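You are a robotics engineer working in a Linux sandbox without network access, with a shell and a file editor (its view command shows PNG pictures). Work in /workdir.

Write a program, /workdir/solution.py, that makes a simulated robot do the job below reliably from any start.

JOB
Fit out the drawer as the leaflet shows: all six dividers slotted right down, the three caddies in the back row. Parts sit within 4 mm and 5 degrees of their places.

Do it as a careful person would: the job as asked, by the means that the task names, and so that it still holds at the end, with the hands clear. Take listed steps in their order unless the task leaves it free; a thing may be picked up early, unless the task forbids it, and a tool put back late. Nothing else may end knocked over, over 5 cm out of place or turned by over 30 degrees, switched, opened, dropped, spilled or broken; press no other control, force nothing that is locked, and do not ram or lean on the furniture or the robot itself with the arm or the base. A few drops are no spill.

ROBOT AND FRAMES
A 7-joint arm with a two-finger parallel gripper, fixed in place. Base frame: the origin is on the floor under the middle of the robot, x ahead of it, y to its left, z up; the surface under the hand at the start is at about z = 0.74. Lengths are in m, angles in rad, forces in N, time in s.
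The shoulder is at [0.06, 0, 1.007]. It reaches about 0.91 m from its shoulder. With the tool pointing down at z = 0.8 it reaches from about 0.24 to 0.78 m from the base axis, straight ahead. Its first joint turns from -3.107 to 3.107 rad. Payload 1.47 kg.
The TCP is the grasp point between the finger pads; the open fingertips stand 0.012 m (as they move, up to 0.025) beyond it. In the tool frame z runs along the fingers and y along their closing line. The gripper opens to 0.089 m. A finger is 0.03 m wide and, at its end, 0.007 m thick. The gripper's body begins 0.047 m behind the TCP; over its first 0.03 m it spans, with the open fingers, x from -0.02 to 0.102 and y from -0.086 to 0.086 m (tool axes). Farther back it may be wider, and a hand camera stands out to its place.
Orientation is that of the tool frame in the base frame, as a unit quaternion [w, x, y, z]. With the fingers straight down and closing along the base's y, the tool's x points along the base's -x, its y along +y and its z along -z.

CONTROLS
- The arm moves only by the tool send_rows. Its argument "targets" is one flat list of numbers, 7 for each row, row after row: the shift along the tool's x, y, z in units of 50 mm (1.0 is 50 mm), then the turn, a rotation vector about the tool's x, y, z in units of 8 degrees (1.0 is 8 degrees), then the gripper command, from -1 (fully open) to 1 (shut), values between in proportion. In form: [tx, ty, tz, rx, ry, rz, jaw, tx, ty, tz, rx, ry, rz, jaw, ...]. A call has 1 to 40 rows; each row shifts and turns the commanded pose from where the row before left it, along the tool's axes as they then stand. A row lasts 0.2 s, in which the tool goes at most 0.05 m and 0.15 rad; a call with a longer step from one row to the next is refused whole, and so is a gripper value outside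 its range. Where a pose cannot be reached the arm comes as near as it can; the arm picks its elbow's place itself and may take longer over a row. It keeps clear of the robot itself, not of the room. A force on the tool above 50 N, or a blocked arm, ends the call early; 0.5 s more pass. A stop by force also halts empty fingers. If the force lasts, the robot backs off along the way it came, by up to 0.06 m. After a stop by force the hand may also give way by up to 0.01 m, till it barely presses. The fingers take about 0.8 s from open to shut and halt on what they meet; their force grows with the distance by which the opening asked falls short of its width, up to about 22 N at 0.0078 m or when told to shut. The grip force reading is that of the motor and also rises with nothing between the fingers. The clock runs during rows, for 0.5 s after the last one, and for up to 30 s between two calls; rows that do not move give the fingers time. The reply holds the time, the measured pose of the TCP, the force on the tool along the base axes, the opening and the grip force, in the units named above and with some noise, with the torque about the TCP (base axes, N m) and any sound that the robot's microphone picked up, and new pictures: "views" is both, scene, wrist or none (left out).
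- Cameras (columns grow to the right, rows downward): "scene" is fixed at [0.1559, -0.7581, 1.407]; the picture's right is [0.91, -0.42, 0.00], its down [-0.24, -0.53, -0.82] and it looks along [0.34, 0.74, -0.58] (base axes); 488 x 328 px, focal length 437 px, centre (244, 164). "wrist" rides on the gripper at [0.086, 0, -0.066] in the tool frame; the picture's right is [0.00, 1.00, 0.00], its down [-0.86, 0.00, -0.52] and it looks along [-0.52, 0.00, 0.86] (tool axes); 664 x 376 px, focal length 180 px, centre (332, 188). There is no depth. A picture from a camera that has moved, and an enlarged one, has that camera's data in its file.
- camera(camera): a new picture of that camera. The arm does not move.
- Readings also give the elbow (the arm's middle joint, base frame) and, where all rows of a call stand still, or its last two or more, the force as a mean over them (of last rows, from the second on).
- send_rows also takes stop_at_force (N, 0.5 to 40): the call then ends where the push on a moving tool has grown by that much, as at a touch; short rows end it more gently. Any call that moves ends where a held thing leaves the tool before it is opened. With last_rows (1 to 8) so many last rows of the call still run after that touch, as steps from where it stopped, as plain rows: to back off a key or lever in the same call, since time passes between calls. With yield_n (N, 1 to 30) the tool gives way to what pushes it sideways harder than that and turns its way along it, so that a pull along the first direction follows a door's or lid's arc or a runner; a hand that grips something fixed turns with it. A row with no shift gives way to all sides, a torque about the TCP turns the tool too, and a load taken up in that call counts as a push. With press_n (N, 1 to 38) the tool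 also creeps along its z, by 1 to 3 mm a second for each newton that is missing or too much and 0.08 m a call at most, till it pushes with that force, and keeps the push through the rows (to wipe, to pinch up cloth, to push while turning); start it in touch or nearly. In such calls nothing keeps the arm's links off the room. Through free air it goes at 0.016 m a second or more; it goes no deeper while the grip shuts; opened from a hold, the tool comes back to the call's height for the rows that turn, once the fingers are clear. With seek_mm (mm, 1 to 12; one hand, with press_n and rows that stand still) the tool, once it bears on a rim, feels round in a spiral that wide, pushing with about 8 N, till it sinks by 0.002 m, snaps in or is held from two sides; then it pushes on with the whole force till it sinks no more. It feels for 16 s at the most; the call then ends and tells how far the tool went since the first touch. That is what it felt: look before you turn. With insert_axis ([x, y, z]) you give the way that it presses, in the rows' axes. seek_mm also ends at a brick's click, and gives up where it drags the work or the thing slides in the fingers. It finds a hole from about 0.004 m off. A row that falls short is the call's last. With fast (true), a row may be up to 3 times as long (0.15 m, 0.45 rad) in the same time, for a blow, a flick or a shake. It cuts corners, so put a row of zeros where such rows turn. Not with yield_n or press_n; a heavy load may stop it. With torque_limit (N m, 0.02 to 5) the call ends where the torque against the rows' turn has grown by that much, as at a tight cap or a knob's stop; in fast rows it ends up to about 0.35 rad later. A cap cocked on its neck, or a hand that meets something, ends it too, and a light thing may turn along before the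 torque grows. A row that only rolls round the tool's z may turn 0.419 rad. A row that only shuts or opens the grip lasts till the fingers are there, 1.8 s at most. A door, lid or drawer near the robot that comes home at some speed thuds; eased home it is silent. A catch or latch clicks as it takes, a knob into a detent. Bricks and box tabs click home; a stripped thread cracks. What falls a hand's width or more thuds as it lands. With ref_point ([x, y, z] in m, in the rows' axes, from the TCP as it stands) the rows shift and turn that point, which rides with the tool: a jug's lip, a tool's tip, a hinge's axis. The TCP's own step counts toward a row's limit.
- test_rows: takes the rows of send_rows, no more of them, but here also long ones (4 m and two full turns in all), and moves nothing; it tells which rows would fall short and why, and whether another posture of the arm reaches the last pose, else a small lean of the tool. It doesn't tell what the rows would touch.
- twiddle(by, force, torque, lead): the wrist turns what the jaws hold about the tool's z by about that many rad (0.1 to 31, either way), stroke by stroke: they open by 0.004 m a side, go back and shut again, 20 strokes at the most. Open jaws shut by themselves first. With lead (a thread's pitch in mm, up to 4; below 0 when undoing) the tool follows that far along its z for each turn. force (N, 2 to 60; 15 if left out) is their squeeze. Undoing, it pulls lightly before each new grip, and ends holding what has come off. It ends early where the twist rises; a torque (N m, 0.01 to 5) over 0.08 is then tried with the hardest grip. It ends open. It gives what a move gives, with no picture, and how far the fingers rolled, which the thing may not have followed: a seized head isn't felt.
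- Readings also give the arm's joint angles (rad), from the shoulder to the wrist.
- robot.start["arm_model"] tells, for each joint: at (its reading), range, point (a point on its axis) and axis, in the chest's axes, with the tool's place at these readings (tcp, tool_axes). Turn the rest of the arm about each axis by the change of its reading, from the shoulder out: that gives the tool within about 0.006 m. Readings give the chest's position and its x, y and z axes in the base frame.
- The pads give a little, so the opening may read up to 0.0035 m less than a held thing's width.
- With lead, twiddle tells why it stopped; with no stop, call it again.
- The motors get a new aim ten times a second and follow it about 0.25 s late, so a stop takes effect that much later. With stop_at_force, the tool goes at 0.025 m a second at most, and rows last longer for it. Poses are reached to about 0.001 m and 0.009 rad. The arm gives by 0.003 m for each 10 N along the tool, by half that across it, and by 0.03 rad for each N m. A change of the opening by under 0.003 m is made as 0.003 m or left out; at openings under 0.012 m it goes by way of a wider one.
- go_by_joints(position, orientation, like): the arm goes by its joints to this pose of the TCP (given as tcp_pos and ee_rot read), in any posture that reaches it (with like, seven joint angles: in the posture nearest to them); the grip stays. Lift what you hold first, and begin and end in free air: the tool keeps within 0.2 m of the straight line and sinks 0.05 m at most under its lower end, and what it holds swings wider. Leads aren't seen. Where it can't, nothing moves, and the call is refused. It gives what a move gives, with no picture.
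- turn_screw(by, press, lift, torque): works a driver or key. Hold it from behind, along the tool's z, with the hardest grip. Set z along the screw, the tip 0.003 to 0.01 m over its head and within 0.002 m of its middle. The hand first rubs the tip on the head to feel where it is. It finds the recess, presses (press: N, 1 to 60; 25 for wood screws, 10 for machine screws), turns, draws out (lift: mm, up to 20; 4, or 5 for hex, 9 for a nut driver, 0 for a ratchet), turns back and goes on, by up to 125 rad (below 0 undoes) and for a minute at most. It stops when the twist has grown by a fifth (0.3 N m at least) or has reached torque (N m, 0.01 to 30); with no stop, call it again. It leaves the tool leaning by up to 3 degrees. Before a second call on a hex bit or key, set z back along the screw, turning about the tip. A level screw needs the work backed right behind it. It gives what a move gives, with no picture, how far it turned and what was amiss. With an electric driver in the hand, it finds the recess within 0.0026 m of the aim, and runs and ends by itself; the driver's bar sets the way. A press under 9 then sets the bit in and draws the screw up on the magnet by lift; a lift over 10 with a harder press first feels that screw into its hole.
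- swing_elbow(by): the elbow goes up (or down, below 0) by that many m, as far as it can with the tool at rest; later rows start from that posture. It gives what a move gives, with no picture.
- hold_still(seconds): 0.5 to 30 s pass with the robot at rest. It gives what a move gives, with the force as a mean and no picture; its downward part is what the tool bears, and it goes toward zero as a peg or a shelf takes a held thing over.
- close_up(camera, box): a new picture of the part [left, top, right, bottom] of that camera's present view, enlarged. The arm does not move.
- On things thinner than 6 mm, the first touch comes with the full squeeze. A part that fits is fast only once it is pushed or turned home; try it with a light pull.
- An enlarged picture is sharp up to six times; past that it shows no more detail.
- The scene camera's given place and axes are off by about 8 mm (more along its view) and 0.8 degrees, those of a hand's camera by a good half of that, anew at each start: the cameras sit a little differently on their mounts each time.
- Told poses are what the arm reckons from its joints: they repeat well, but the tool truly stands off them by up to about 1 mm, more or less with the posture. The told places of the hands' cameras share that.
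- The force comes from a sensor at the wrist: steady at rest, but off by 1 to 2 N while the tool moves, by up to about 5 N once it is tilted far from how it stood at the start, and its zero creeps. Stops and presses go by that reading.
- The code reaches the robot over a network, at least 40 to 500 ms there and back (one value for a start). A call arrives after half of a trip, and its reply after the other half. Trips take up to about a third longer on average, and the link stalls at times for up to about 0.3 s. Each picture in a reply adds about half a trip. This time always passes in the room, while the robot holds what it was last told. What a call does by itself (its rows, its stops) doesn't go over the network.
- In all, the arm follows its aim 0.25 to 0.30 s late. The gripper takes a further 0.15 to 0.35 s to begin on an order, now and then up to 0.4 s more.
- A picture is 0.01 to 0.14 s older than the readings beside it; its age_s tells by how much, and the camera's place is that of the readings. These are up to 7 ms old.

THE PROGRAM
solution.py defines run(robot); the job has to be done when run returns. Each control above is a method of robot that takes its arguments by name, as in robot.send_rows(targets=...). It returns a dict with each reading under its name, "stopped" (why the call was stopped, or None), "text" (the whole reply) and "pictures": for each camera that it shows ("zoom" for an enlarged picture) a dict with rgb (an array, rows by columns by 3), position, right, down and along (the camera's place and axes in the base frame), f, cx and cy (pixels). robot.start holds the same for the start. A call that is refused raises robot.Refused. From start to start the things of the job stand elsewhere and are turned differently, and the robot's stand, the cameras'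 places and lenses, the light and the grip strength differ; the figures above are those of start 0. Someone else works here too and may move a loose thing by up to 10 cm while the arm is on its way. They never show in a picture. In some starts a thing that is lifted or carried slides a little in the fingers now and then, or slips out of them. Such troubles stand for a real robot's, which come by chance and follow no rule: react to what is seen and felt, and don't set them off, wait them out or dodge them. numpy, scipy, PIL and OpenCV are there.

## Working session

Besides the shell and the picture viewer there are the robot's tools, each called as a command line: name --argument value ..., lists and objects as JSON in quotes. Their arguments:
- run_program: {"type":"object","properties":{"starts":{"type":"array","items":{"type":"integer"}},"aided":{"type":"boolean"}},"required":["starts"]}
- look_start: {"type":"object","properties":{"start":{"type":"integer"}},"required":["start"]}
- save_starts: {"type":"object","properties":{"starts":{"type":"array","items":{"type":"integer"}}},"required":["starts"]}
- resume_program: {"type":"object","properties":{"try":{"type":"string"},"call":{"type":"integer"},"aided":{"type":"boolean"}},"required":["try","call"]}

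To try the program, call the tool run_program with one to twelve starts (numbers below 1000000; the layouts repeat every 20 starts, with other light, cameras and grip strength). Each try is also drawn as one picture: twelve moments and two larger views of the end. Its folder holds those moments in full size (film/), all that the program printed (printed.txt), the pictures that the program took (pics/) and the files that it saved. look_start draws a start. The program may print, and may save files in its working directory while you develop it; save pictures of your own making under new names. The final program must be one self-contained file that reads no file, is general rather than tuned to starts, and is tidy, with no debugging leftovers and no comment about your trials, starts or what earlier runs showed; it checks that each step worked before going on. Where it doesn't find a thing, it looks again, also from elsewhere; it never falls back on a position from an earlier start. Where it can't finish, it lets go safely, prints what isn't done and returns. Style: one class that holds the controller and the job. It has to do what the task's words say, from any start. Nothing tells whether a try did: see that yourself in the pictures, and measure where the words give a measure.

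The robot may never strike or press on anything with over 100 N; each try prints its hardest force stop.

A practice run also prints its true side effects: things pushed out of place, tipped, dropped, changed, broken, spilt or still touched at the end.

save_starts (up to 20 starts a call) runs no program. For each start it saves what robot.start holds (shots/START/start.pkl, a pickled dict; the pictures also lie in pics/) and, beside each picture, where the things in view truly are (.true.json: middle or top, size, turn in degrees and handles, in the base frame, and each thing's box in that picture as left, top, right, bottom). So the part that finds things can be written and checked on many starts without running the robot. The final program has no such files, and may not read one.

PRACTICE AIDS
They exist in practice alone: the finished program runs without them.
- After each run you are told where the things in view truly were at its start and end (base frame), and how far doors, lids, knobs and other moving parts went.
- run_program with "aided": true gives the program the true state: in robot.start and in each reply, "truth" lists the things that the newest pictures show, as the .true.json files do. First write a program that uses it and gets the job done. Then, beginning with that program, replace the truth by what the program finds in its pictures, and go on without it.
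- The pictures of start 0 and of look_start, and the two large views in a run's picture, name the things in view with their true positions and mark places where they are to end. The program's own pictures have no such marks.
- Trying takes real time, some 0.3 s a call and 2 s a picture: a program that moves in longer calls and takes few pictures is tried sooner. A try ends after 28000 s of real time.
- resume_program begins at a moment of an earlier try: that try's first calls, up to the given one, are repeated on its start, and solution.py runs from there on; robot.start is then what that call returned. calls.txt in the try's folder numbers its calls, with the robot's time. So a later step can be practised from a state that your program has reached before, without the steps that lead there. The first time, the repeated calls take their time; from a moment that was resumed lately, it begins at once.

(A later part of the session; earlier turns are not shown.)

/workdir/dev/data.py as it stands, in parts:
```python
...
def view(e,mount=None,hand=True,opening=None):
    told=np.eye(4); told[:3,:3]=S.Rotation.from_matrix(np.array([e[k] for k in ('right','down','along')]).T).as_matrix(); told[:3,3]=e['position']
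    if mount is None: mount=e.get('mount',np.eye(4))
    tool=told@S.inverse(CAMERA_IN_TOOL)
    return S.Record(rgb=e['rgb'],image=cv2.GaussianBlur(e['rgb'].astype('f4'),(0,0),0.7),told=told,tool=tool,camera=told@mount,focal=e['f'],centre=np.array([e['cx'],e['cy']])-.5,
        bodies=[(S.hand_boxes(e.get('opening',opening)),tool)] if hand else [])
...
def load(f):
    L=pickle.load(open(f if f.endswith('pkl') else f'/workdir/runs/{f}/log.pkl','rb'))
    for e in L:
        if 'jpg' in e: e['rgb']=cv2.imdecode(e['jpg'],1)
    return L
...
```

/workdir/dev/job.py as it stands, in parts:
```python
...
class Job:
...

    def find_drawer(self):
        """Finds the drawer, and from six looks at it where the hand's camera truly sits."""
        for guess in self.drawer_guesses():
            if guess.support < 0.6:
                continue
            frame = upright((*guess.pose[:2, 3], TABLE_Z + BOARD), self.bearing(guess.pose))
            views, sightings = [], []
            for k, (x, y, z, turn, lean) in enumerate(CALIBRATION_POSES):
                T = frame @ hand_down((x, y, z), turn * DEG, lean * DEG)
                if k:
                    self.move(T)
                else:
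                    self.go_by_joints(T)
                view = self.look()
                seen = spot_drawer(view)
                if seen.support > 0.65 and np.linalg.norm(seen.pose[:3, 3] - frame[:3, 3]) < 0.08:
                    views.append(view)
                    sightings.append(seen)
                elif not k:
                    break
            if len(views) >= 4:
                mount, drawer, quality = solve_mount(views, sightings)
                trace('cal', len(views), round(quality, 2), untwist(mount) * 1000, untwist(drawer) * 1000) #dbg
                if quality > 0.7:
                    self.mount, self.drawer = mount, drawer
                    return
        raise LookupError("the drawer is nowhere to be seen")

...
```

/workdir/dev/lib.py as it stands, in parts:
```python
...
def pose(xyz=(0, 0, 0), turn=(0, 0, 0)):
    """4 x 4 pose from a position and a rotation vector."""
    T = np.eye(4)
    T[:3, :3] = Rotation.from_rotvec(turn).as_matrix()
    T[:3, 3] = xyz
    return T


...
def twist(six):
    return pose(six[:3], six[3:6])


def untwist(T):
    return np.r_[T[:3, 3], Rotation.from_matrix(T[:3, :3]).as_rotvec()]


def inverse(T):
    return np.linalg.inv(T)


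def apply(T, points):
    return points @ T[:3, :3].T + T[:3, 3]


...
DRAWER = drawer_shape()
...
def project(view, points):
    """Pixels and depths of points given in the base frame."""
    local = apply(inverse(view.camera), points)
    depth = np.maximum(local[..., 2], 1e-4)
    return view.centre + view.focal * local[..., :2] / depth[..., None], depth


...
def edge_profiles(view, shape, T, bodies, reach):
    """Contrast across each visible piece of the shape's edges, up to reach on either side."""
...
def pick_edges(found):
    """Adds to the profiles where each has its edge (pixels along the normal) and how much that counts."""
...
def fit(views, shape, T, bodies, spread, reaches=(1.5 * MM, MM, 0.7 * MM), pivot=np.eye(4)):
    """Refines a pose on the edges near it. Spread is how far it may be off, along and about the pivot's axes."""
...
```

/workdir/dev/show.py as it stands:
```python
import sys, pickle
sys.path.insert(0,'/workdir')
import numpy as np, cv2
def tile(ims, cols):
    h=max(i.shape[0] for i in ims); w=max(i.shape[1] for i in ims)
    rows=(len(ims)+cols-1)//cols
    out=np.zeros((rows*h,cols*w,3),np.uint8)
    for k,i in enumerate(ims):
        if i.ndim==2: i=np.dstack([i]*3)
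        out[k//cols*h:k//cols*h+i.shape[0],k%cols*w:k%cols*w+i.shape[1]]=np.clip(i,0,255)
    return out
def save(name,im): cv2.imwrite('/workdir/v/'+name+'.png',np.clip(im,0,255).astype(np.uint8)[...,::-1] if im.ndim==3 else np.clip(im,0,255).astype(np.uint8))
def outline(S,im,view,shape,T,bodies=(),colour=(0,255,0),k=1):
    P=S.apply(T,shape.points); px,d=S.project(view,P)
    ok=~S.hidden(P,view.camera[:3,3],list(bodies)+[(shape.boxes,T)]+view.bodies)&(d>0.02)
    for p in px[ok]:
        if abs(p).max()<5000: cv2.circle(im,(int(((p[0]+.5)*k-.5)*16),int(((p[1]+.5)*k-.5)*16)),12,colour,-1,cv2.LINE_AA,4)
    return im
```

View /workdir/v/a.png

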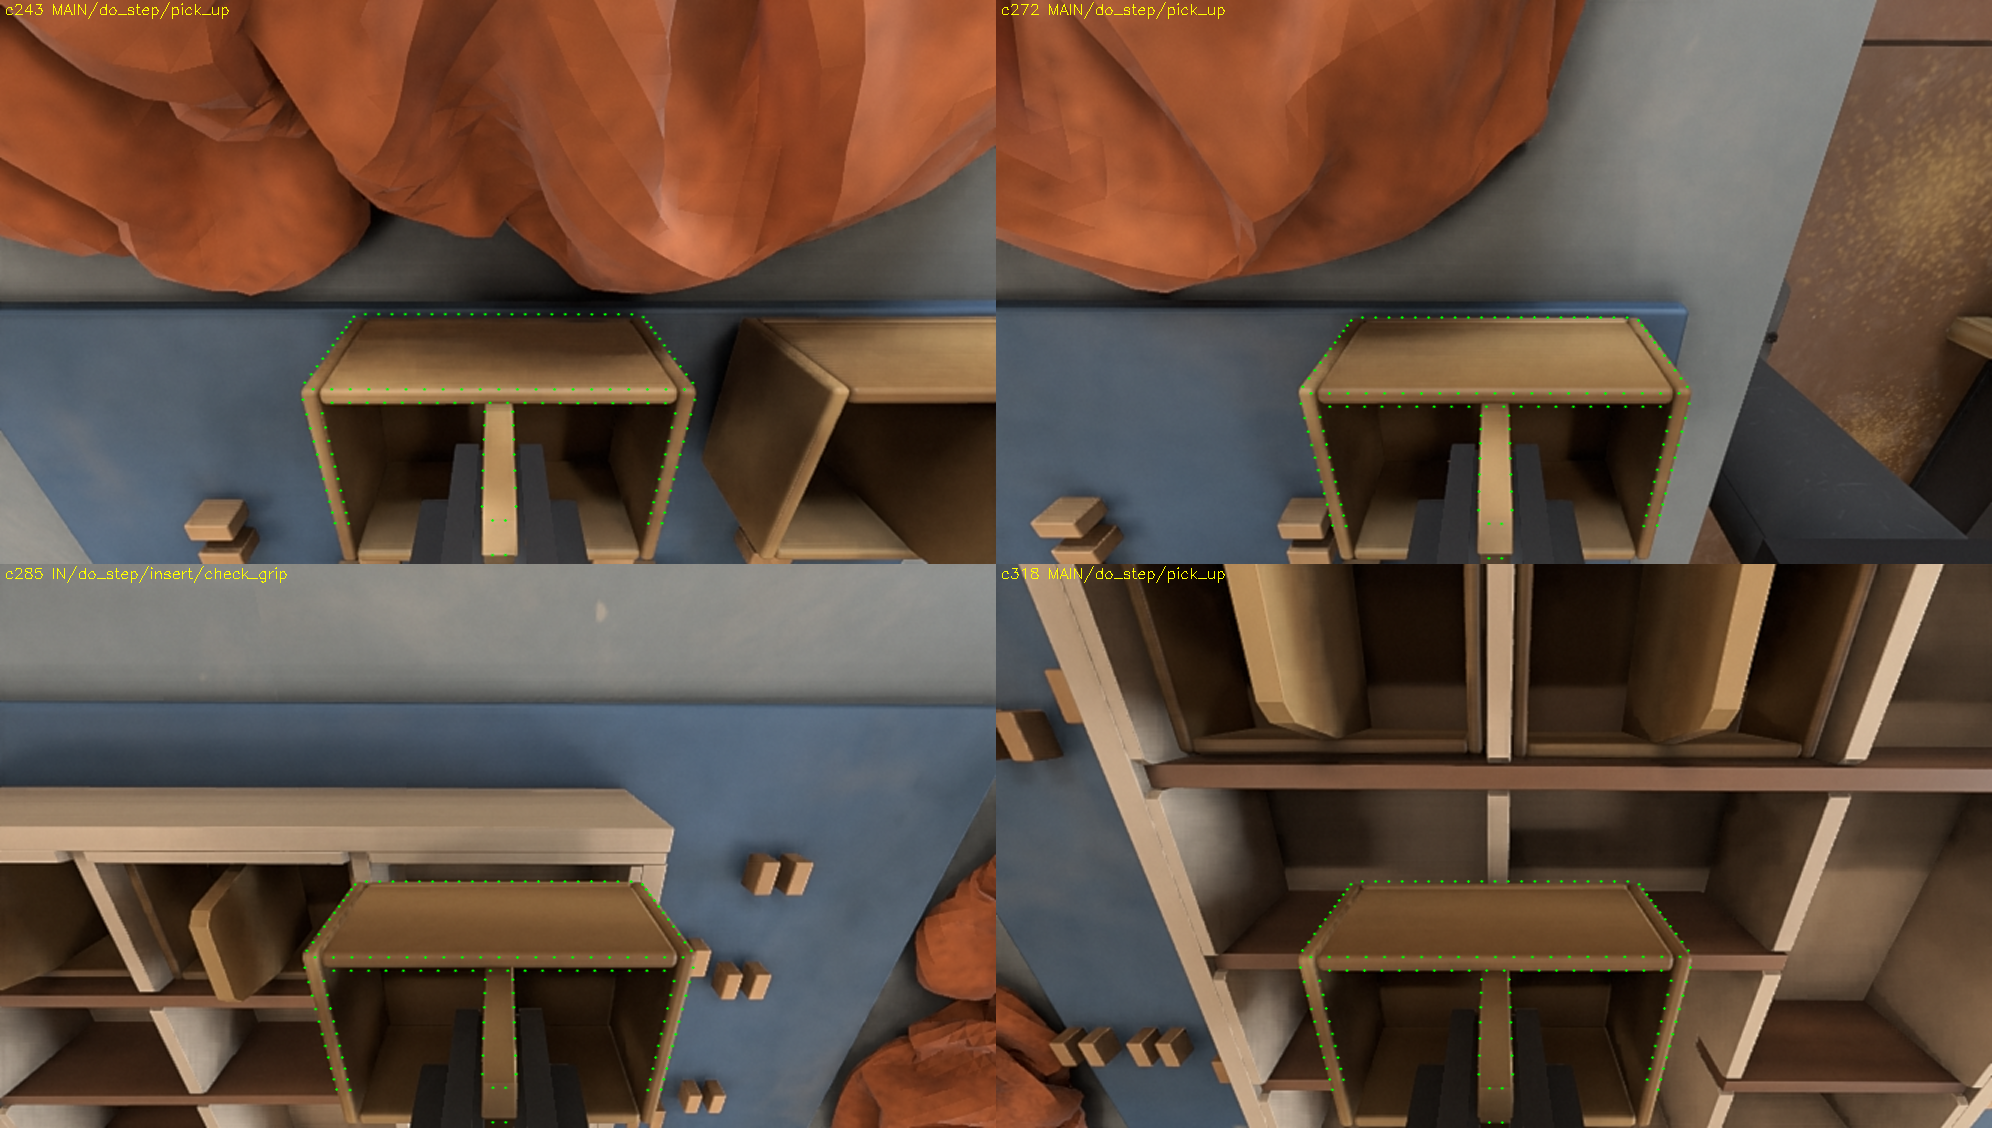

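```bash
cd /workdir/dev; cat > t15.py <<'EOF'
from data import *
import re
BY={s.name:s for s in S.SHAPES}
for run in sorted(glob.glob('/workdir/runs/%s_*'%sys.argv[1])):
    L=pickle.load(open(run+'/log.pkl','rb')); out=[]
    picks=[i for i,e in enumerate(L) if e['tag'].endswith('pick_up')]
    for i,j in zip(picks,picks[1:]+[len(L)]):
        e=L[i]
        if not e['held'][0].startswith(sys.argv[2]) or not L[i+1]['held']: continue
        d=S.untwist(S.inverse(e['held'][1])@L[i+1]['held'][1])*1000
        n=sum(g['tag'].endswith('insert') for g in L[i:j])//2
        out.append('%5.1f,%4.1f,%4.1f:%d'%(d[0],d[1],d[2],n))
    print(run[-2:],' '.join(out))
EOF
for p in caddy long full middle short; do echo $p; python t15.py 023 $p; done
```

```text
caddy
20   0.3, 0.1,-0.2:1  -0.0,-0.2, 0.1:1  -1.1, 0.1, 0.3:3  -0.6, 0.0, 0.2:1
21  -0.8,-0.1,-0.1:0  -1.3, 0.0,-0.0:0  -1.5,-0.0, 0.1:3  -1.0, 0.0,-0.0:3  -1.2,-0.0,-0.1:0  -1.1,-0.0, 0.2:1  -0.5,-0.0,-0.4:1   0.4, 0.0,-0.2:1
22 
23  -1.3,-0.0, 0.4:1   1.6,-0.0, 0.2:1   0.8,-0.1,-0.1:1
24 
25   0.3,-0.1,-0.0:0   0.2,-0.1, 0.3:1  -0.6, 0.2, 0.0:1  -0.0, 0.2,-0.1:1
26  -0.1,-0.0, 0.1:1  -0.3, 0.0,-0.1:1  -0.2, 0.0, 0.0:1
27  -0.2, 0.1, 0.0:1  -0.6, 0.1,-0.2:1  -0.4, 0.1,-0.3:0
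28  -0.2, 0.3,-0.1:1  -0.3,-0.4, 0.2:1  -0.6, 0.4, 0.3:3  -0.6, 0.4, 0.2:1
29  -2.3,-0.1, 0.0:3  -0.9,-0.1,-0.1:1   1.1, 0.0, 0.1:1  -2.2,-0.1, 0.4:2
30  -1.2,-0.1,-0.1:1   1.2, 0.1,-0.1:1  -2.3,-0.1, 0.1:3  -0.8,-0.1,-0.2:1
31  -0.8,-0.1, 0.1:1   0.7, 0.0,-0.0:1  -0.6,-0.0, 0.2:1
long
20   0.6,-0.3,-0.0:1  -0.3,-0.0,-0.1:1
21   1.0, 0.2, 0.0:1   0.8, 0.2, 0.1:1
22   0.5, 0.6, 0.0:1   0.9, 0.7, 0.1:1
23   0.4, 0.1,-0.1:1   0.7, 0.2, 0.0:1
24  -0.4,-0.7,-0.1:1   0.2,-1.0,-0.1:1
25  -0.4, 0.2, 0.2:1  -0.0,-0.1,-0.1:1
26  -0.4,-0.0, 0.0:1   0.0,-0.1, 0.0:1
27   1.0, 0.1, 0.1:1   1.0, 0.1, 0.0:1
28   2.0,-0.4, 0.1:1   1.9,-0.8,-0.0:1
29   0.2,-0.1, 0.2:3   0.4,-0.1, 0.2:3  -0.1, 0.0, 0.3:1
30   0.9, 0.4,-0.0:1   0.8, 0.4, 0.1:1
31   0.4, 0.2, 0.2:1   0.0, 0.1, 0.0:1
full
20   0.0,-0.2,-0.2:1
21   0.0, 0.1,-0.1:3   0.0,-0.1,-0.1:1
22   0.0, 0.6,-0.2:1
23   0.0, 0.1,-0.2:1
24   0.0,-0.9,-0.2:1   0.0,-0.8,-0.1:0   0.0,-0.8,-0.1:1   0.0,-0.7,-0.1:1   0.0,-0.8,-0.1:1   0.0,-0.8,-0.1:2   0.0,-0.8,-0.1:1  -0.0, 0.9,-0.1:1  -0.0, 0.8,-0.1:1   0.0,-0.9,-0.1:1   0.0,-0.8,-0.1:3   0.0, 0.8, 0.1:1  -0.0, 0.8,-0.1:1  -0.0, 0.8,-0.1:3
25  -0.0,-0.3,-0.2:1
26   0.0, 0.0,-0.1:1
27   0.0,-0.2,-0.1:0   0.0,-0.2,-0.0:1
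28  -0.0,-0.7,-0.0:1
29   0.0,-0.0, 0.3:1
30   0.0, 0.2,-0.1:1   0.0, 0.3,-0.1:1
31  -0.0, 0.0,-0.2:1  -0.1, 0.0,-0.1:1  -0.0, 0.1,-0.0:1
middle
20  -0.3, 0.1, 0.0:1
21  -0.5,-0.0,-0.0:1
22  -0.3,-0.5,-0.0:0  -0.3,-0.5,-0.1:1
23  -0.1,-0.0,-0.1:1
24 
25   0.6, 0.1,-0.0:1
26   0.4,-0.0,-0.0:1
27  -0.5, 0.0,-0.0:1
28  -0.7, 0.7, 0.1:1
29  -0.3, 0.0, 0.1:1
30  -0.3,-0.2,-0.0:1
31  -1.6, 0.0,-0.1:1
short
20  -0.3, 0.1, 0.0:1  -0.4, 0.1, 0.0:1
21  -0.9,-0.0, 0.0:1  -0.8, 0.0, 0.0:1  -2.3,-0.1,-0.0:3  -0.9, 0.1, 0.0:1
22  -0.5,-0.5, 0.0:0
23  -0.9,-0.0, 0.0:1  -0.1, 0.0,-0.0:2
24 
25   0.3, 0.1, 0.0:1  -0.9, 0.0, 0.0:1  -0.0,-0.0, 0.0:3  -1.0, 0.0, 0.0:1
26   0.5,-0.0,-0.0:1   0.4,-0.0, 0.0:1
27  -0.2, 0.1, 0.0:1  -0.9, 0.1,-0.0:1  -1.9, 0.2,-0.0:3  -0.1, 0.1,-0.0:1  -2.0, 0.1, 0.0:3  -1.4, 0.1, 0.0:1
28  -1.1, 0.5, 0.0:1  -0.6, 0.6, 0.0:1
29  -1.7,-0.1, 0.0:1  -0.3,-0.1, 0.0:1
30  -1.5,-0.2, 0.0:1  -2.0,-0.1,-0.0:2  -0.0,-0.1,-0.0:1  -0.7,-0.2, 0.0:1
31   0.0, 0.1, 0.0:1   0.3, 0.1, 0.0:1
```

```bash
cd /workdir/runs; grep -v "^   stop" 023_start24/trace.txt | sed -n '36,112p' | cut -c1-150
```

```text
    entered  A [-0.24  0.44 50.39] B [-0.24 -0.09 51.63] F [-0.15 -2.55 -0.1 ] T [-0.08  0.06 -0.  ]
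    grip 0.9 1.00 
    down     A [-0.38  0.29  0.18] B [-0.38 -0.24  1.05] F [-0.08 -2.19  0.7 ] T [ 0.01 -0.02  0.02]
  inspect [-1.    0.01  0.67 -4.16  0.95 -0.99] 0.84 259 at [  1.   -47.01   6.67] tilt 0
  home? [1.   0.36 0.8 ]
  inspect [-0.05 -0.11 -0.8  -4.46  0.03 -0.22] 0.96 284 at [-11.73 186.79  -0.12] tilt 0
  home? [331.09 214.13   6.18]
  plan full-width divider 7 [ 0.   0.  44.5] lean 0
    grip 0.3 1.00 
    grip 1.2 1.00 
    drawer [ 0.2  -1.65 -0.09  1.82 -0.01 -0.65] 0.82 389
    grip 1.3 1.00 
    drawer [ 0.02  0.73 -0.16  1.36  0.25  0.59] 0.81 339
    above    A [ 1.21  0.25 63.86] B [ 1.09 -0.25 72.35] F [ 0.07  0.21 -0.3 ] T [-0.04  0.02 -0.  ]
    pushed   A [ 0.53  0.21 55.7 ] B [ 0.39 -0.3  64.71] F [ 1.7  -0.15 -0.2 ] T [-0.    0.    0.01]
    entered  A [ 0.56  0.23 50.64] B [ 0.56 -0.28 50.95] F [ 3.25 -1.56  1.2 ] T [ 0.01  0.07 -0.03]
    grip 1.2 1.00 
    down     A [ 0.16  0.01 -0.46] B [ 0.16 -0.49 -0.15] F [ 1.48 -0.64  0.3 ] T [ 0.06  0.02 -0.06]
  inspect [ 2.82  0.34 -0.41 -1.65  6.37 -0.56] 0.99 205 at [58.34 -2.82  5.59] tilt 0
  home? [3.18 0.52 1.31]
  plan full-width divider 13 [ 0.   0.  44.5] lean 0
    grip 6.1 0.50 
! trouble 196.1 full-width divider the full-width divider slid in the fingers
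    set down [-0.53 -0.68 20.69] 0.0059 [-1.1, -1.3, 1.2]
  inspect [ 0.01 -0.27  0.41 -0.03 -0.43 -0.03] 0.98 229 at [58.07 -2.83  6.01] tilt 0
  home? [3.17 0.25 0.85]
  plan full-width divider 13 [ 0.   0.  44.5] lean 0
    grip 2.5 1.00 
    grip 2.4 1.00 
    drawer [-0.21  0.2  -0.03  1.83  0.    0.36] 0.81 405
    grip 2.5 1.00 
    drawer [-0.01 -1.13 -0.32  1.52  0.12 -0.31] 0.82 294
    above    A [ 1.6   0.48 62.93] B [ 1.44  0.7  72.5 ] F [-0.14  0.   -0.1 ] T [-0.02 -0.01 -0.01]
    pushed   A [ 1.85  0.03 56.13] B [ 1.7  -0.23 65.52] F [ 0.71  0.28 -0.6 ] T [ 0.01 -0.12 -0.05]
    entered  A [ 1.79  0.42 50.65] B [ 1.79 -0.4  49.74] F [ 2.19 -0.36  0.5 ] T [-0.06 -0.03 -0.05]
    grip 2.4 1.00 
    down     A [1.53 0.16 0.57] B [ 1.52 -0.66 -0.78] F [ 1.27 -0.    0.5 ] T [-0.04 -0.02 -0.04]
  inspect [ 3.85  0.41  0.62  3.87  5.08 -0.27] 0.99 225 at [58.41 -3.85  6.62] tilt 0
  home? [4.14 0.45 1.35]
  plan full-width divider 13 [ 0.   0.  44.5] lean 0
    grip 2.4 1.00 
    grip 2.4 1.00 
    drawer [-0.22  1.14 -0.2   1.8   0.03  1.  ] 0.81 406
    grip 2.5 1.00 
    drawer [ 0.4  -0.28 -0.35  1.53  0.13 -0.29] 0.84 341
    above    A [ 1.08 -0.19 62.93] B [ 0.92  0.47 72.35] F [-0.14  0.14 -0.7 ] T [-0.04 -0.02 -0.01]
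    pushed   A [-1.71  1.4  58.19] B [-1.77 -0.44 63.65] F [ 0.49 -0.07  1.8 ] T [-0.05  0.29  0.03]
    entered  A [-1.5   0.96 52.45] B [-1.53 -0.17 48.55] F [1.27 0.28 2.2 ] T [-0.08  0.39  0.01]
    grip 4.2 0.95 
! trouble 261.9 full-width divider the full-width divider slid in the fingers
    set down [ 0.77 -0.41 32.  ] 0.0059 [0.5, -0.6, -2.6]
  inspect [ 1.26 -5.27  0.85 -0.6  53.4  -0.46] 0.37 98 at [52.95 -6.02  7.44] tilt 3
    drawer [ 0.98  1.8   2.18  1.06 -1.32  0.25] 0.83 1036
  search ['0.94 592 1.14', '0.94 597 1.14', '0.94 592 1.14', '0.94 592 1.14', '0.94 595 1.14']
  inspect [0.57 0.33 0.9  3.27 4.37 0.71] 0.93 263 at [58.49  0.04 42.82] tilt 3
  home? [ 3.57  0.6  45.32]
  plan full-width divider 13 [ 0.   0.  44.5] lean 0
    grip 0.2 1.00 
    grip 0.2 1.00 
    drawer [ 0.51 -2.    1.62  0.42  0.18 -2.98] 0.63 293
    grip 0.2 1.00 
    drawer [-0.06  0.12  2.14  1.85  0.33  3.84] 0.70 312
    above    A [ 1.04  0.15 62.84] B [ 0.89 -0.1  71.86] F [ 0.21  0.07 -0.9 ] T [-0.03  0.03 -0.01]
    pushed   A [-0.87  0.36 55.83] B [-1.01  0.11 64.86] F [-0.57 -0.14 -0.2 ] T [-0.04 -0.06  0.03]
    entered  A [-1.06 -0.06 49.79] B [-1.06 -0.83 49.89] F [-0.08 -2.05  0.3 ] T [-0.18 -0.03 -0.08]
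    grip 0.2 1.00 
    down     A [-1.32  0.22  4.5 ] B [-1.33 -1.08  2.38] F [-0.57 -0.28  0.8 ] T [-0.07 -0.11 -0.13]
    down     A [-1.35 -0.06  4.29] B [-1.36 -0.84  2.39] F [-0.4  -8.4  12.21] T [-0.18  0.16 -0.18]
  inspect [-1.1   0.17  3.27  4.35  6.55 -0.13] 0.98 242 at [58.17  1.1   9.27] tilt 1
  home? [1.1  0.18 4.21]
  plan full-width divider 13 [ 0.   0.  44.5] lean 0
    grip 2.7 1.00 
    grip 2.6 1.00 
    drawer [ 0.14 -0.41  1.5   0.06 -0.03 -2.29] 0.61 292
    grip 2.7 1.00 
    drawer [ -0.33 -85.88   1.97   1.88   0.42  -0.77] 0.71 364
    above    A [ 2.32 -0.13 62.68] B [ 2.16  0.37 72.3 ] F [ 0.57  0.42 -0.3 ] T [-0.07  0.08 -0.  ]
```

```bash
cd /workdir/dev; grep -h "^cal" ../runs/023_*/trace.txt; cat > t16.py <<'EOF'
from data import *
from scipy.optimize import least_squares
for run in sorted(glob.glob('/workdir/runs/023_*')):
    L=pickle.load(open(run+'/log.pkl','rb'))
    es=[e for e in L if 'find_drawer' in e['tag']]; e0=[e for e in L if 'survey' in e['tag']][0]
    for e in es: e['rgb']=cv2.imdecode(e['jpg'],1)
    V=[view(e,e0['mount']) for e in es]; D=e0['drawer']
    # per-view free drawer pose
    out=[]; F=[]
    for v in V:
        f=S.fit([v],S.DRAWER,D,[],(0.01,)*3+(0.05,)*3,(0.002,0.001,0.001),S.pose((0,0,0.066)))
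        out.append((S.apply(S.inverse(D)@f.pose,np.array((0,0,0.066)))-(0,0,0.066))*1000)
        F.append(S.pick_edges(S.edge_profiles(v,S.DRAWER,f.pose,[],0.001))); F[-1].T=f.pose
    def res(p):
        r=[]
        for k,f in enumerate(F):
            px=S.project(f.view,S.apply(f.T@S.twist(p[4+6*k:10+6*k]),S.DRAWER.points[f.index]))[0]
            u=(px-f.view.centre)/f.view.focal
            px=f.view.centre+f.view.focal*u*(1+p[0]+p[1]*(u**2).sum(1,keepdims=True))+p[2:4]
            r.append((((px-f.pixels)*f.normals).sum(1)-f.offset)*np.sqrt(f.weight))
        return np.concatenate(r)
    s=least_squares(res,np.zeros(4+6*len(F)),loss='cauchy',f_scale=0.3,x_scale='jac')
    print(run[-2:],'f %.0f'%V[0].focal,'df %.4f k1 %.4f c %.2f %.2f'%tuple(s.x[:4]),' '.join(str(np.round(o,1)) for o in out))
EOF
python t16.py
```

```text
cal 6 0.92 [-0.33  3.38 12.56 -0.25 -0.37  0.18] [462.56   6.08 747.93   0.01  -0.51   0.87]
cal 6 0.96 [-1.94 -0.57  0.55 -0.45  0.5  -1.58] [465.52 330.95 749.6    0.39  -0.54 784.43]
cal 6 0.95 [-0.68 -4.84  4.4  -5.38 -4.46  4.91] [394.18 401.13 748.46  -0.26  -0.02 785.73]
cal 6 0.95 [-0.57  1.5   4.93 -4.48  8.66  2.24] [358.31 436.15 748.03  -0.29   0.7  785.82]
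cal 6 0.91 [-0.09  0.08  0.92  4.12  4.87  0.21] [392.22 401.53 747.57   0.86  -1.17 788.14]
cal 6 0.94 [ 3.28  3.15  2.68  0.93 -1.92  3.54] [411.39   6.1  747.99   1.19   0.08   1.09]
cal 6 0.95 [-0.86 -2.01  0.55  3.51 -7.75 -6.68] [411.51   5.3  749.     0.76  -0.22  -0.89]
cal 6 0.94 [ -0.3   -0.12 -11.08  -4.46  -1.29  -4.62] [535.71 331.4  749.09   1.95  -1.61 784.76]
cal 6 0.91 [-3.34 -8.34  2.33 -1.72  4.51  1.58] [358.1  367.1  747.27   0.57  -2.08 786.98]
cal 6 0.96 [-3.   -2.91  2.29  0.72  5.17  2.71] [461.62 -45.13 748.2   -0.48   0.99  -0.74]
cal 6 0.95 [-0.    1.22 -5.4  -6.62 -2.16  3.41] [429.79 436.44 748.34  -0.44  -2.74 784.67]
cal 6 0.97 [-2.47  4.99  5.36 -8.94 -3.64 -5.  ] [392.96 400.37 747.93  -0.58   0.98 785.35]
20 f 180 df 0.0067 k1 0.0012 c 0.18 0.91 [-0.   0.   0.4] [-0.  -0.1 -0.2] [-0.1  0.2  0. ] [ 0.  -0.1 -0.1] [-0.1  0.   0.1] [-0.  -0.3  0. ]
21 f 180 df 0.0006 k1 -0.0002 c 0.06 0.25 [0.  0.2 0.4] [-0.1  0.6  0.2] [-0.1 -0.   0.1] [-0.2 -0.1  0.5] [-0.1  0.   0. ] [ 0.  -0.4 -0.1]
22 f 180 df 0.0033 k1 0.0010 c 0.02 0.48 [-0.2  0.2  0.3] [ 0.1  0.1 -0. ] [ 0.3  0.1 -0.2] [-0.1  0.2  0.1] [ 0.  -0.1 -0.1] [-0.  -0.8  0.2]
23 f 180 df 0.0025 k1 0.0005 c 0.07 0.29 [-0.  0. -0.] [ 0.2  0.  -0.1] [ 0.1 -0.1  0.1] [-0.   0.3 -0.3] [-0.2 -0.1  0. ] [ 0.   0.  -0.1]
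24 f 180 df -0.0042 k1 0.0024 c -0.01 0.17 [-0.2 -0.2  0.1] [ 0.3 -0.2 -0.5] [-0.2  0.2 -0.3] [ 0.1 -0.1 -0.3] [0.2 0.1 0.1] [ 0.3  0.3 -0.3]
25 f 180 df 0.0028 k1 0.0021 c 0.14 0.94 [-0.  -0.3  0.3] [ 0.1 -0.2 -0.3] [ 0.   0.1 -0.2] [0.2 0.2 0.1] [-0.   0.1 -0.2] [ 0.  -0.1  0. ]
26 f 180 df 0.0002 k1 -0.0000 c 0.02 0.12 [-0.1 -0.   0.3] [ 0.1  0.1 -0. ] [ 0.2  0.1 -0.1] [-0.1  0.1  0.1] [ 0.1 -0.1 -0.1] [ 0.  -0.3  0.2]
27 f 180 df -0.0035 k1 0.0022 c 0.08 0.20 [-0.1  0.   0.2] [-0.1  0.7  0.1] [-0.1  0.1  0.1] [ 0.  -0.1  0.4] [ 0.1 -0.1  0.1] [ 0.  -0.1 -0.1]
28 f 180 df -0.0002 k1 0.0011 c 0.17 0.72 [ 0.  -0.   0.1] [ 0.1  0.3 -0.1] [-0.3 -0.1 -0.1] [-0.2 -0.2  0.2] [-0.1  0.1  0.3] [ 0.1 -0.2  0. ]
29 f 180 df -0.0050 k1 0.0009 c 0.28 -0.31 [ 0.  -0.1  0.1] [ 0.1 -0.1 -0.1] [-0.   0.   0.1] [ 0.  -0.1 -0. ] [-0.  -0.  -0.1] [ 0.1  0.1 -0.2]
30 f 180 df -0.0033 k1 0.0004 c 0.08 0.08 [-0.2 -0.1  0.3] [ 0.1  0.2 -0. ] [0.2 0.2 0. ] [-0.  -0.1  0.3] [ 0.1 -0.1 -0.1] [ 0.1 -0.2 -0.1]
31 f 180 df 0.0019 k1 0.0007 c 0.01 0.41 [-0.1 -0.3  0.1] [ 0.2 -0.1 -0.2] [ 0.   0.1 -0.1] [ 0.1  0.  -0.2] [ 0.1  0.  -0. ] [ 0.1  0.2 -0.2]
```

```bash
cd /workdir/runs; t(){ grep -v "^   stop" 023_start$1/trace.txt | grep -v "drawer \[" | awk -v a="$2" -v n=$3 -v k=${4:-1} '$0~a{c++} c>=k&&m<n{print;m++}' | cut -c1-130; }; echo == 21; t 21 "plan full" 42; echo == 29; t 29 "plan long" 30
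```

```text
== 21
  plan full-width divider 7 [ 0.   0.  44.5] lean 0
    grip 0.7 1.00 
    grip 1.6 1.00 
    grip 1.6 1.00 
    above    A [ 0.68  0.3  63.7 ] B [ 0.55 -0.27 72.05] F [-0.49 -0.49 -0.8 ] T [ 0.06 -0.07 -0.  ]
    pushed   A [-1.53  0.43 55.75] B [-1.67 -0.15 64.41] F [-0.42  0.   -0.9 ] T [ 0.   -0.07  0.01]
    failed   A [-0.88 -0.15 55.61] B [-0.9   0.03 58.91] F [ 0.14 -0.    0.7 ] T [ 0.01 -0.24  0.01]
! entry failed full-width divider 157.0 57
    grip 1.4 1.00 
    grip 1.4 1.00 
    grip 1.5 1.00 
    above    A [ 1.4  2.  63.7] B [ 1.25  0.93 72.87] F [-0.28  0.14 -0.9 ] T [-0.02 -0.05  0.01]
    pushed   A [-1.13  0.34 56.25] B [-1.27  0.54 65.11] F [-0.35 -0.07 -0.9 ] T [ 0.01 -0.06  0.01]
    failed   A [-1.46  0.88 56.32] B [-1.46  0.57 56.79] F [-0.57 -0.   -0.7 ] T [-0.01 -0.08  0.01]
! entry failed full-width divider 166.8 57
    grip 0.3 1.00 
    grip 0.4 1.00 
    grip 0.4 1.00 
    above    A [ 1.21 -0.91 63.52] B [ 1.11 -0.74 70.82] F [-0.35  0.35 -0.8 ] T [-0.06 -0.07  0.01]
    pushed   A [ 1.98 -1.84 55.83] B [ 1.82  0.65 65.13] F [ 0.35 -0.21 -0.7 ] T [-0.01 -0.11  0.02]
    entered  A [ 2.02 -0.   51.03] B [ 2.   -1.62 53.89] F [-0.57  2.83  4.2 ] T [ 0.08 -0.43  0.03]
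    grip 1.2 1.00 
    down     A [ 0.86  1.17 34.07] B [ 0.85 -0.45 35.45] F [-0.57  0.42  0.8 ] T [ 0.01  0.   -0.02]
    down     A [ 0.77  0.74 35.38] B [ 0.76 -0.34 33.93] F [-0.57  1.55  0.8 ] T [0.07 0.01 0.03]
    failed   A [ 0.77  0.74 35.38] B [ 0.76 -0.34 33.93] F [-0.57  1.55  0.8 ] T [0.07 0.01 0.03]
! entry failed full-width divider 179.8 35
    grip 0.9 0.54 
! trouble 181.5 full-width divider the full-width divider slid in the fingers
    set down [-0.31 -1.42 -2.21] 0.0061 [0.2, 0.4, 1.3]
  inspect [ 0.43 -2.03  0.83 -3.13  0.43  0.64] 0.98 267 at [127.03   0.43  66.85] tilt 0
  home? [ 0.46 69.12 60.92]
  plan full-width divider 13 [ 0.   0.  44.5] lean 0
    grip 0.1 1.00 
    grip 0.3 1.00 
    grip 0.3 1.00 
    above    A [ 0.44 -0.05 63.52] B [ 0.32  0.27 71.6 ] F [-0.57  0.14 -0.6 ] T [-0.02 -0.08 -0.  ]
    pushed   A [-0.53 -0.06 55.34] B [-0.7   0.04 65.21] F [ 1.48  0.64 -0.1 ] T [ 0.02 -0.08 -0.08]
    entered  A [-0.46  0.4  49.37] B [-0.46  0.72 49.88] F [ 1.13  0.57 -0.1 ] T [-0.04  0.01 -0.06]
    grip 0.5 1.00 
    down     A [-0.4   0.5   0.27] B [-0.4   0.82  0.78] F [-0.21  0.78  0.5 ] T [-0.06  0.03 -0.09]
  inspect [-0.46 -0.4  -0.35 -2.06  1.37  0.4 ] 0.97 171 at [58.4  -0.46  5.65] tilt 0
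  home? [0.46 0.45 0.55]
== 29
  plan long divider 1 [ 0.   0.  44.5] lean 0
    grip 0.6 1.00 
    grip 0.8 0.98 
    grip 1.0 0.98 
    above    A [ 1.23 -0.19 63.29] B [ 1.12  0.34 70.45] F [-0.2 -0.1 -0.6] T [ 0.01 -0.04  0.  ]
    pushed   A [-0.19 -0.67 55.07] B [-0.34 -0.1  63.69] F [2.2 0.6 0.1] T [ 0.   -0.07 -0.05]
    failed   A [-0.2  -0.05 53.58] B [-0.2  -0.95 54.91] F [ 1.2  0.5 -0. ] T [ 0.01 -0.07  0.08]
! entry failed long divider 97.7 54
    grip 1.6 0.93 
    grip 1.6 0.98 
    grip 1.6 0.97 
    above    A [ 1.31  0.13 63.33] B [ 1.22  0.83 70.  ] F [ 0.1  0.2 -0.2] T [-0.02 -0.    0.01]
    pushed   A [-0.01  0.35 55.81] B [-0.15  0.55 63.94] F [ 0.9 -1.   0.5] T [-0.08  0.03  0.16]
    failed   A [-0.09  0.72 57.16] B [-0.1  -0.06 57.52] F [ 1.2 -1.6  0.3] T [-0.11 -0.01 -0.04]
! entry failed long divider 109.8 57
    grip 0.5 0.96 
    grip 0.4 0.98 
    grip 0.6 1.00 
    above    A [ 1.74 -0.13 63.53] B [ 1.65 -0.01 70.2 ] F [ 0.1  0.3 -0.2] T [-0.03  0.01  0.01]
    pushed   A [ 0.03  0.27 55.39] B [-0.08  0.38 62.55] F [ 0.5  0.  -0.2] T [-0.03 -0.04  0.03]
    entered  A [ 0.44 -0.79 50.2 ] B [ 0.44 -0.66 50.08] F [-0.   0.2 -0.3] T [-0.03 -0.01  0.01]
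    grip 0.5 0.96 
    down     A [ 0.77 -1.01  0.12] B [ 0.77 -0.88  0.97] F [-0.1  0.   0.7] T [-0.02  0.06  0.02]
  inspect [ 0.11 -0.18  0.13 -0.67 -1.23 -0.27] 0.93 289 at [-0.11 47.18  6.13] tilt 0
  home? [0.11 0.22 0.28]
  inspect [-0.04 -0.28 -0.53  1.32 -0.54  0.04] 0.97 329 at [-12.2  266.85   0.11] tilt 0
  home? [ 12.2  313.88   5.95]
  plan long divider 1 [ 0.   0.  44.5] lean 0
    grip 0.2 1.00 
    grip 0.6 0.76 
```

```bash
cd /workdir/runs; sed -n '132,147p' 022_start5/calls.txt | cut -c1-200; grep -n "stop" 022_start5/trace.txt | tail -5 | cut -c1-200
```

```text
132 237.3 s test_rows
133 239.3 s send_rows
134 246.2 s send_rows
135 249.6 s send_rows
136 251.7 s send_rows
137 254.3 s send_rows
138 254.6 s camera
139 258.9 s send_rows
140 261.9 s send_rows
141 263.5 s send_rows
142 264.8 s send_rows
143 266.4 s send_rows
144 268.2 s send_rows
145 268.4 s close_up
146 270.4 s send_rows
147 270.6 s close_up
23:   stop 49 96.8 MAIN/do_step/insert/insert/move stopped in row 11: the force on the tool changed by as much  []
47:   stop 100 175.6 MAIN/do_step/insert/insert/move stopped in row 11: the force on the tool changed by as much  []
65:   stop 140 261.9 MAIN/do_step/put_down/move stopped in row 11: the force on the tool changed by as much  []
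```

```bash
cd /workdir; cat > solution.py <<'EOF'
import numpy as np, cv2
def run(robot):
    ims=[]
    def pic():
        ims.append(robot.camera(camera='wrist')['pictures']['wrist']['rgb'][...,::-1])
    pic()
    for o in (0.059,0.063,0.068):
        r=robot.send_rows(targets=[0]*6+[1-2*o/0.089],views='none'); print(r['opening'],r['force']); pic()
    for k in range(2):
        r=robot.send_rows(targets=[0,0,-0.25,0,0,0,1-2*0.068/0.089]*2,views='none'); pic()
    cv2.imwrite('/workdir/v/a.png' if 0 else 'a.png',np.vstack([np.hstack(ims[:3]),np.hstack(ims[3:])]))
EOF
```

```text
(no output)
```

resume_program --try "022_start5" --call 140

```text
start 5: the program ran to its end; ended at 270 s after 11 calls; force stops 0; side effects: none; picture: runs/024_start5/film.png
truly, at the start (base frame, m): long divider middle [0.4, 0.272, 0.777], turned 0.0 degrees; long divider middle [0.4, 0.232, 0.777], turned 0.0 degrees; full-width divider middle [0.4, 0.192, 0.777], turned 0.0 degrees; middle divider middle [0.4, -0.185, 0.777], turned 0.0 degrees; short divider middle [0.325, -0.22, 0.777], turned 0.0 degrees; short divider middle [0.475, -0.22, 0.777], turned 0.0 degrees; oak caddy middle [0.284, -0.279, 0.788], turned 0.0 degrees; oak caddy middle [0.4, -0.279, 0.788], turned 0.0 degrees; oak caddy middle [0.516, -0.279, 0.788], turned 0.0 degrees; grooved drawer middle [0.394, 0.005, 0.788], turned -90.0 degrees; parts board middle [0.4, -0.01, 0.751], turned -90.0 degrees; drawer leaflet middle [0.735, -0.089, 0.873], turned -87.0 degrees
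truly, at the end (base frame, m): long divider middle [0.413, -0.042, 0.783], turned 0.0 degrees; long divider middle [0.412, 0.053, 0.783], turned 0.0 degrees; full-width divider middle [0.431, 0.166, 0.777], turned 179.0 degrees; middle divider middle [0.4, -0.185, 0.777], turned 0.0 degrees; short divider middle [0.325, -0.22, 0.777], turned 0.0 degrees; short divider middle [0.475, -0.22, 0.777], turned 0.0 degrees; oak caddy middle [0.284, -0.279, 0.788], turned 0.0 degrees; oak caddy middle [0.4, -0.279, 0.788], turned 0.0 degrees; oak caddy middle [0.516, -0.279, 0.788], turned 0.0 degrees; grooved drawer middle [0.394, 0.005, 0.788], turned -90.0 degrees; parts board middle [0.4, -0.01, 0.751], turned -90.0 degrees; orange t-shirt middle [0.421, 0.428, 0.757], its own corners (two of the hem, then the upper outer ends) [[0.296, 0.386, 0.742], [0.256, 0.417, 0.742], [0.377, 0.5, 0.741], [0.349, 0.502, 0.741]], the middle of its top edge [0.533, 0.407, 0.742], 25% lying open; drawer leaflet middle [0.735, -0.089, 0.873], turned -87.0 degrees
0.0592 [0.6, 0.2, 0.0]
0.0634 [0.7, 0.3, 0.0]
0.0678 [0.6, 0.2, 0.1]
```

View /workdir/runs/024_start5/a.png

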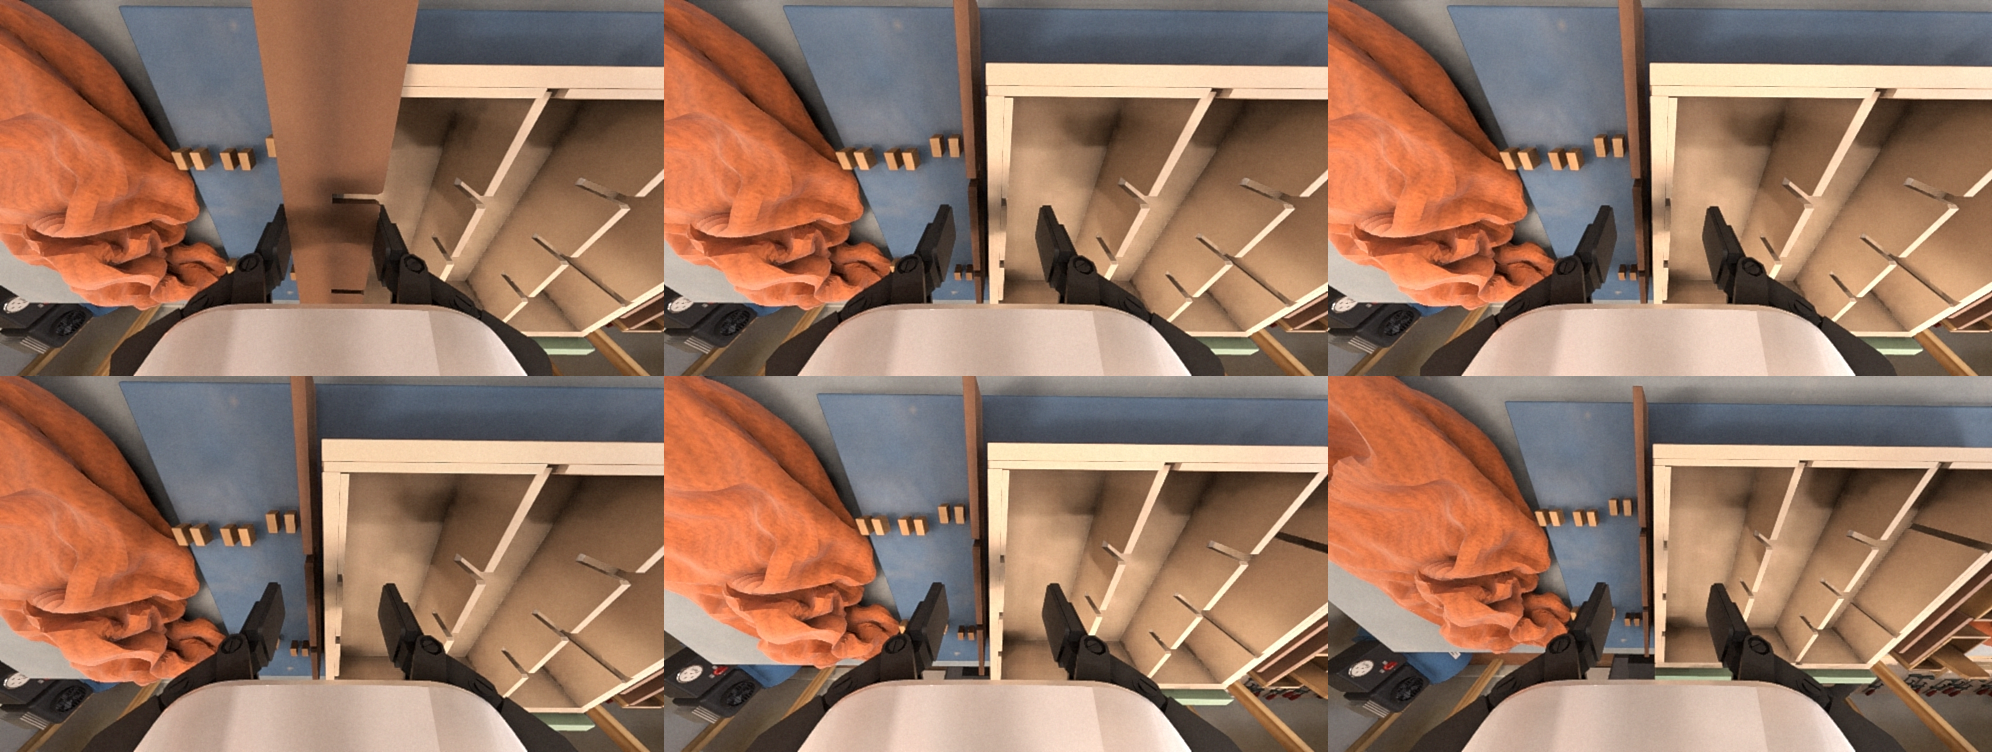

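```bash
cd /workdir; cat > solution.py <<'EOF'
import numpy as np, cv2
def run(robot):
    ims=[]
    def pic():
        ims.append(robot.camera(camera='wrist')['pictures']['wrist']['rgb'][...,::-1])
    print(robot.start['tcp_pos'],robot.start['ee_rot'])
    J=1-2*0.068/0.089
    def rows(t,**k):
        r=robot.send_rows(targets=t,views='none',**k); print(r['tcp_pos'],r['opening'],r['force'],r['wrist_torque']); return r
    rows([0,0,-0.1,0,0,0,1]); 
    rows([0,0.05,0,0,0,0,1])
    rows([0,0,0.05,0,0,0,1]*5,stop_at_force=4); pic()
    rows([0,0,0,0,0,0,J]); pic()
    rows([0,0,-0.25,0,0,0,J]*4); pic()
    cv2.imwrite('a.png',np.hstack(ims))
EOF
```

```text
(no output)
```

resume_program --try "022_start5" --call 140

```text
start 5: the program ran to its end; ended at 270 s after 8 calls; force stops 0; side effects: none; picture: runs/025_start5/film.png
truly, at the start (base frame, m): long divider middle [0.4, 0.272, 0.777], turned 0.0 degrees; long divider middle [0.4, 0.232, 0.777], turned 0.0 degrees; full-width divider middle [0.4, 0.192, 0.777], turned 0.0 degrees; middle divider middle [0.4, -0.185, 0.777], turned 0.0 degrees; short divider middle [0.325, -0.22, 0.777], turned 0.0 degrees; short divider middle [0.475, -0.22, 0.777], turned 0.0 degrees; oak caddy middle [0.284, -0.279, 0.788], turned 0.0 degrees; oak caddy middle [0.4, -0.279, 0.788], turned 0.0 degrees; oak caddy middle [0.516, -0.279, 0.788], turned 0.0 degrees; grooved drawer middle [0.394, 0.005, 0.788], turned -90.0 degrees; parts board middle [0.4, -0.01, 0.751], turned -90.0 degrees; drawer leaflet middle [0.735, -0.089, 0.873], turned -87.0 degrees
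truly, at the end (base frame, m): long divider middle [0.413, -0.042, 0.783], turned 0.0 degrees; long divider middle [0.412, 0.053, 0.783], turned 0.0 degrees; full-width divider middle [0.432, 0.148, 0.818], turned -180.0 degrees; middle divider middle [0.4, -0.185, 0.777], turned 0.0 degrees; short divider middle [0.325, -0.22, 0.777], turned 0.0 degrees; short divider middle [0.475, -0.22, 0.777], turned 0.0 degrees; oak caddy middle [0.284, -0.279, 0.788], turned 0.0 degrees; oak caddy middle [0.4, -0.279, 0.788], turned 0.0 degrees; oak caddy middle [0.516, -0.279, 0.788], turned 0.0 degrees; grooved drawer middle [0.394, 0.005, 0.788], turned -90.0 degrees; parts board middle [0.4, -0.01, 0.751], turned -90.0 degrees; orange t-shirt middle [0.421, 0.428, 0.757], its own corners (two of the hem, then the upper outer ends) [[0.296, 0.386, 0.742], [0.256, 0.417, 0.742], [0.377, 0.5, 0.741], [0.349, 0.502, 0.741]], the middle of its top edge [0.533, 0.407, 0.742], 25% lying open; drawer leaflet middle [0.735, -0.089, 0.873], turned -87.0 degrees
[0.4493, 0.1508, 0.8272] [-0.001, 1.0, 0.0, 0.0]
[0.4491, 0.1508, 0.8325] 0.0557 [0.4, 0.1, -0.4] [-0.02, 0.05, 0.0]
[0.4488, 0.1484, 0.8325] 0.0557 [0.5, 0.1, -0.6] [-0.02, 0.06, 0.0]
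[0.4491, 0.1486, 0.8273] 0.0557 [-0.4, 0.3, 1.7] [-0.02, 0.16, 0.01]
[0.4491, 0.1486, 0.8273] 0.0678 [0.1, 0.2, 0.2] [-0.02, 0.02, 0.0]
[0.4489, 0.148, 0.8774] 0.0678 [0.0, 0.4, 0.4] [-0.05, 0.01, 0.0]
```

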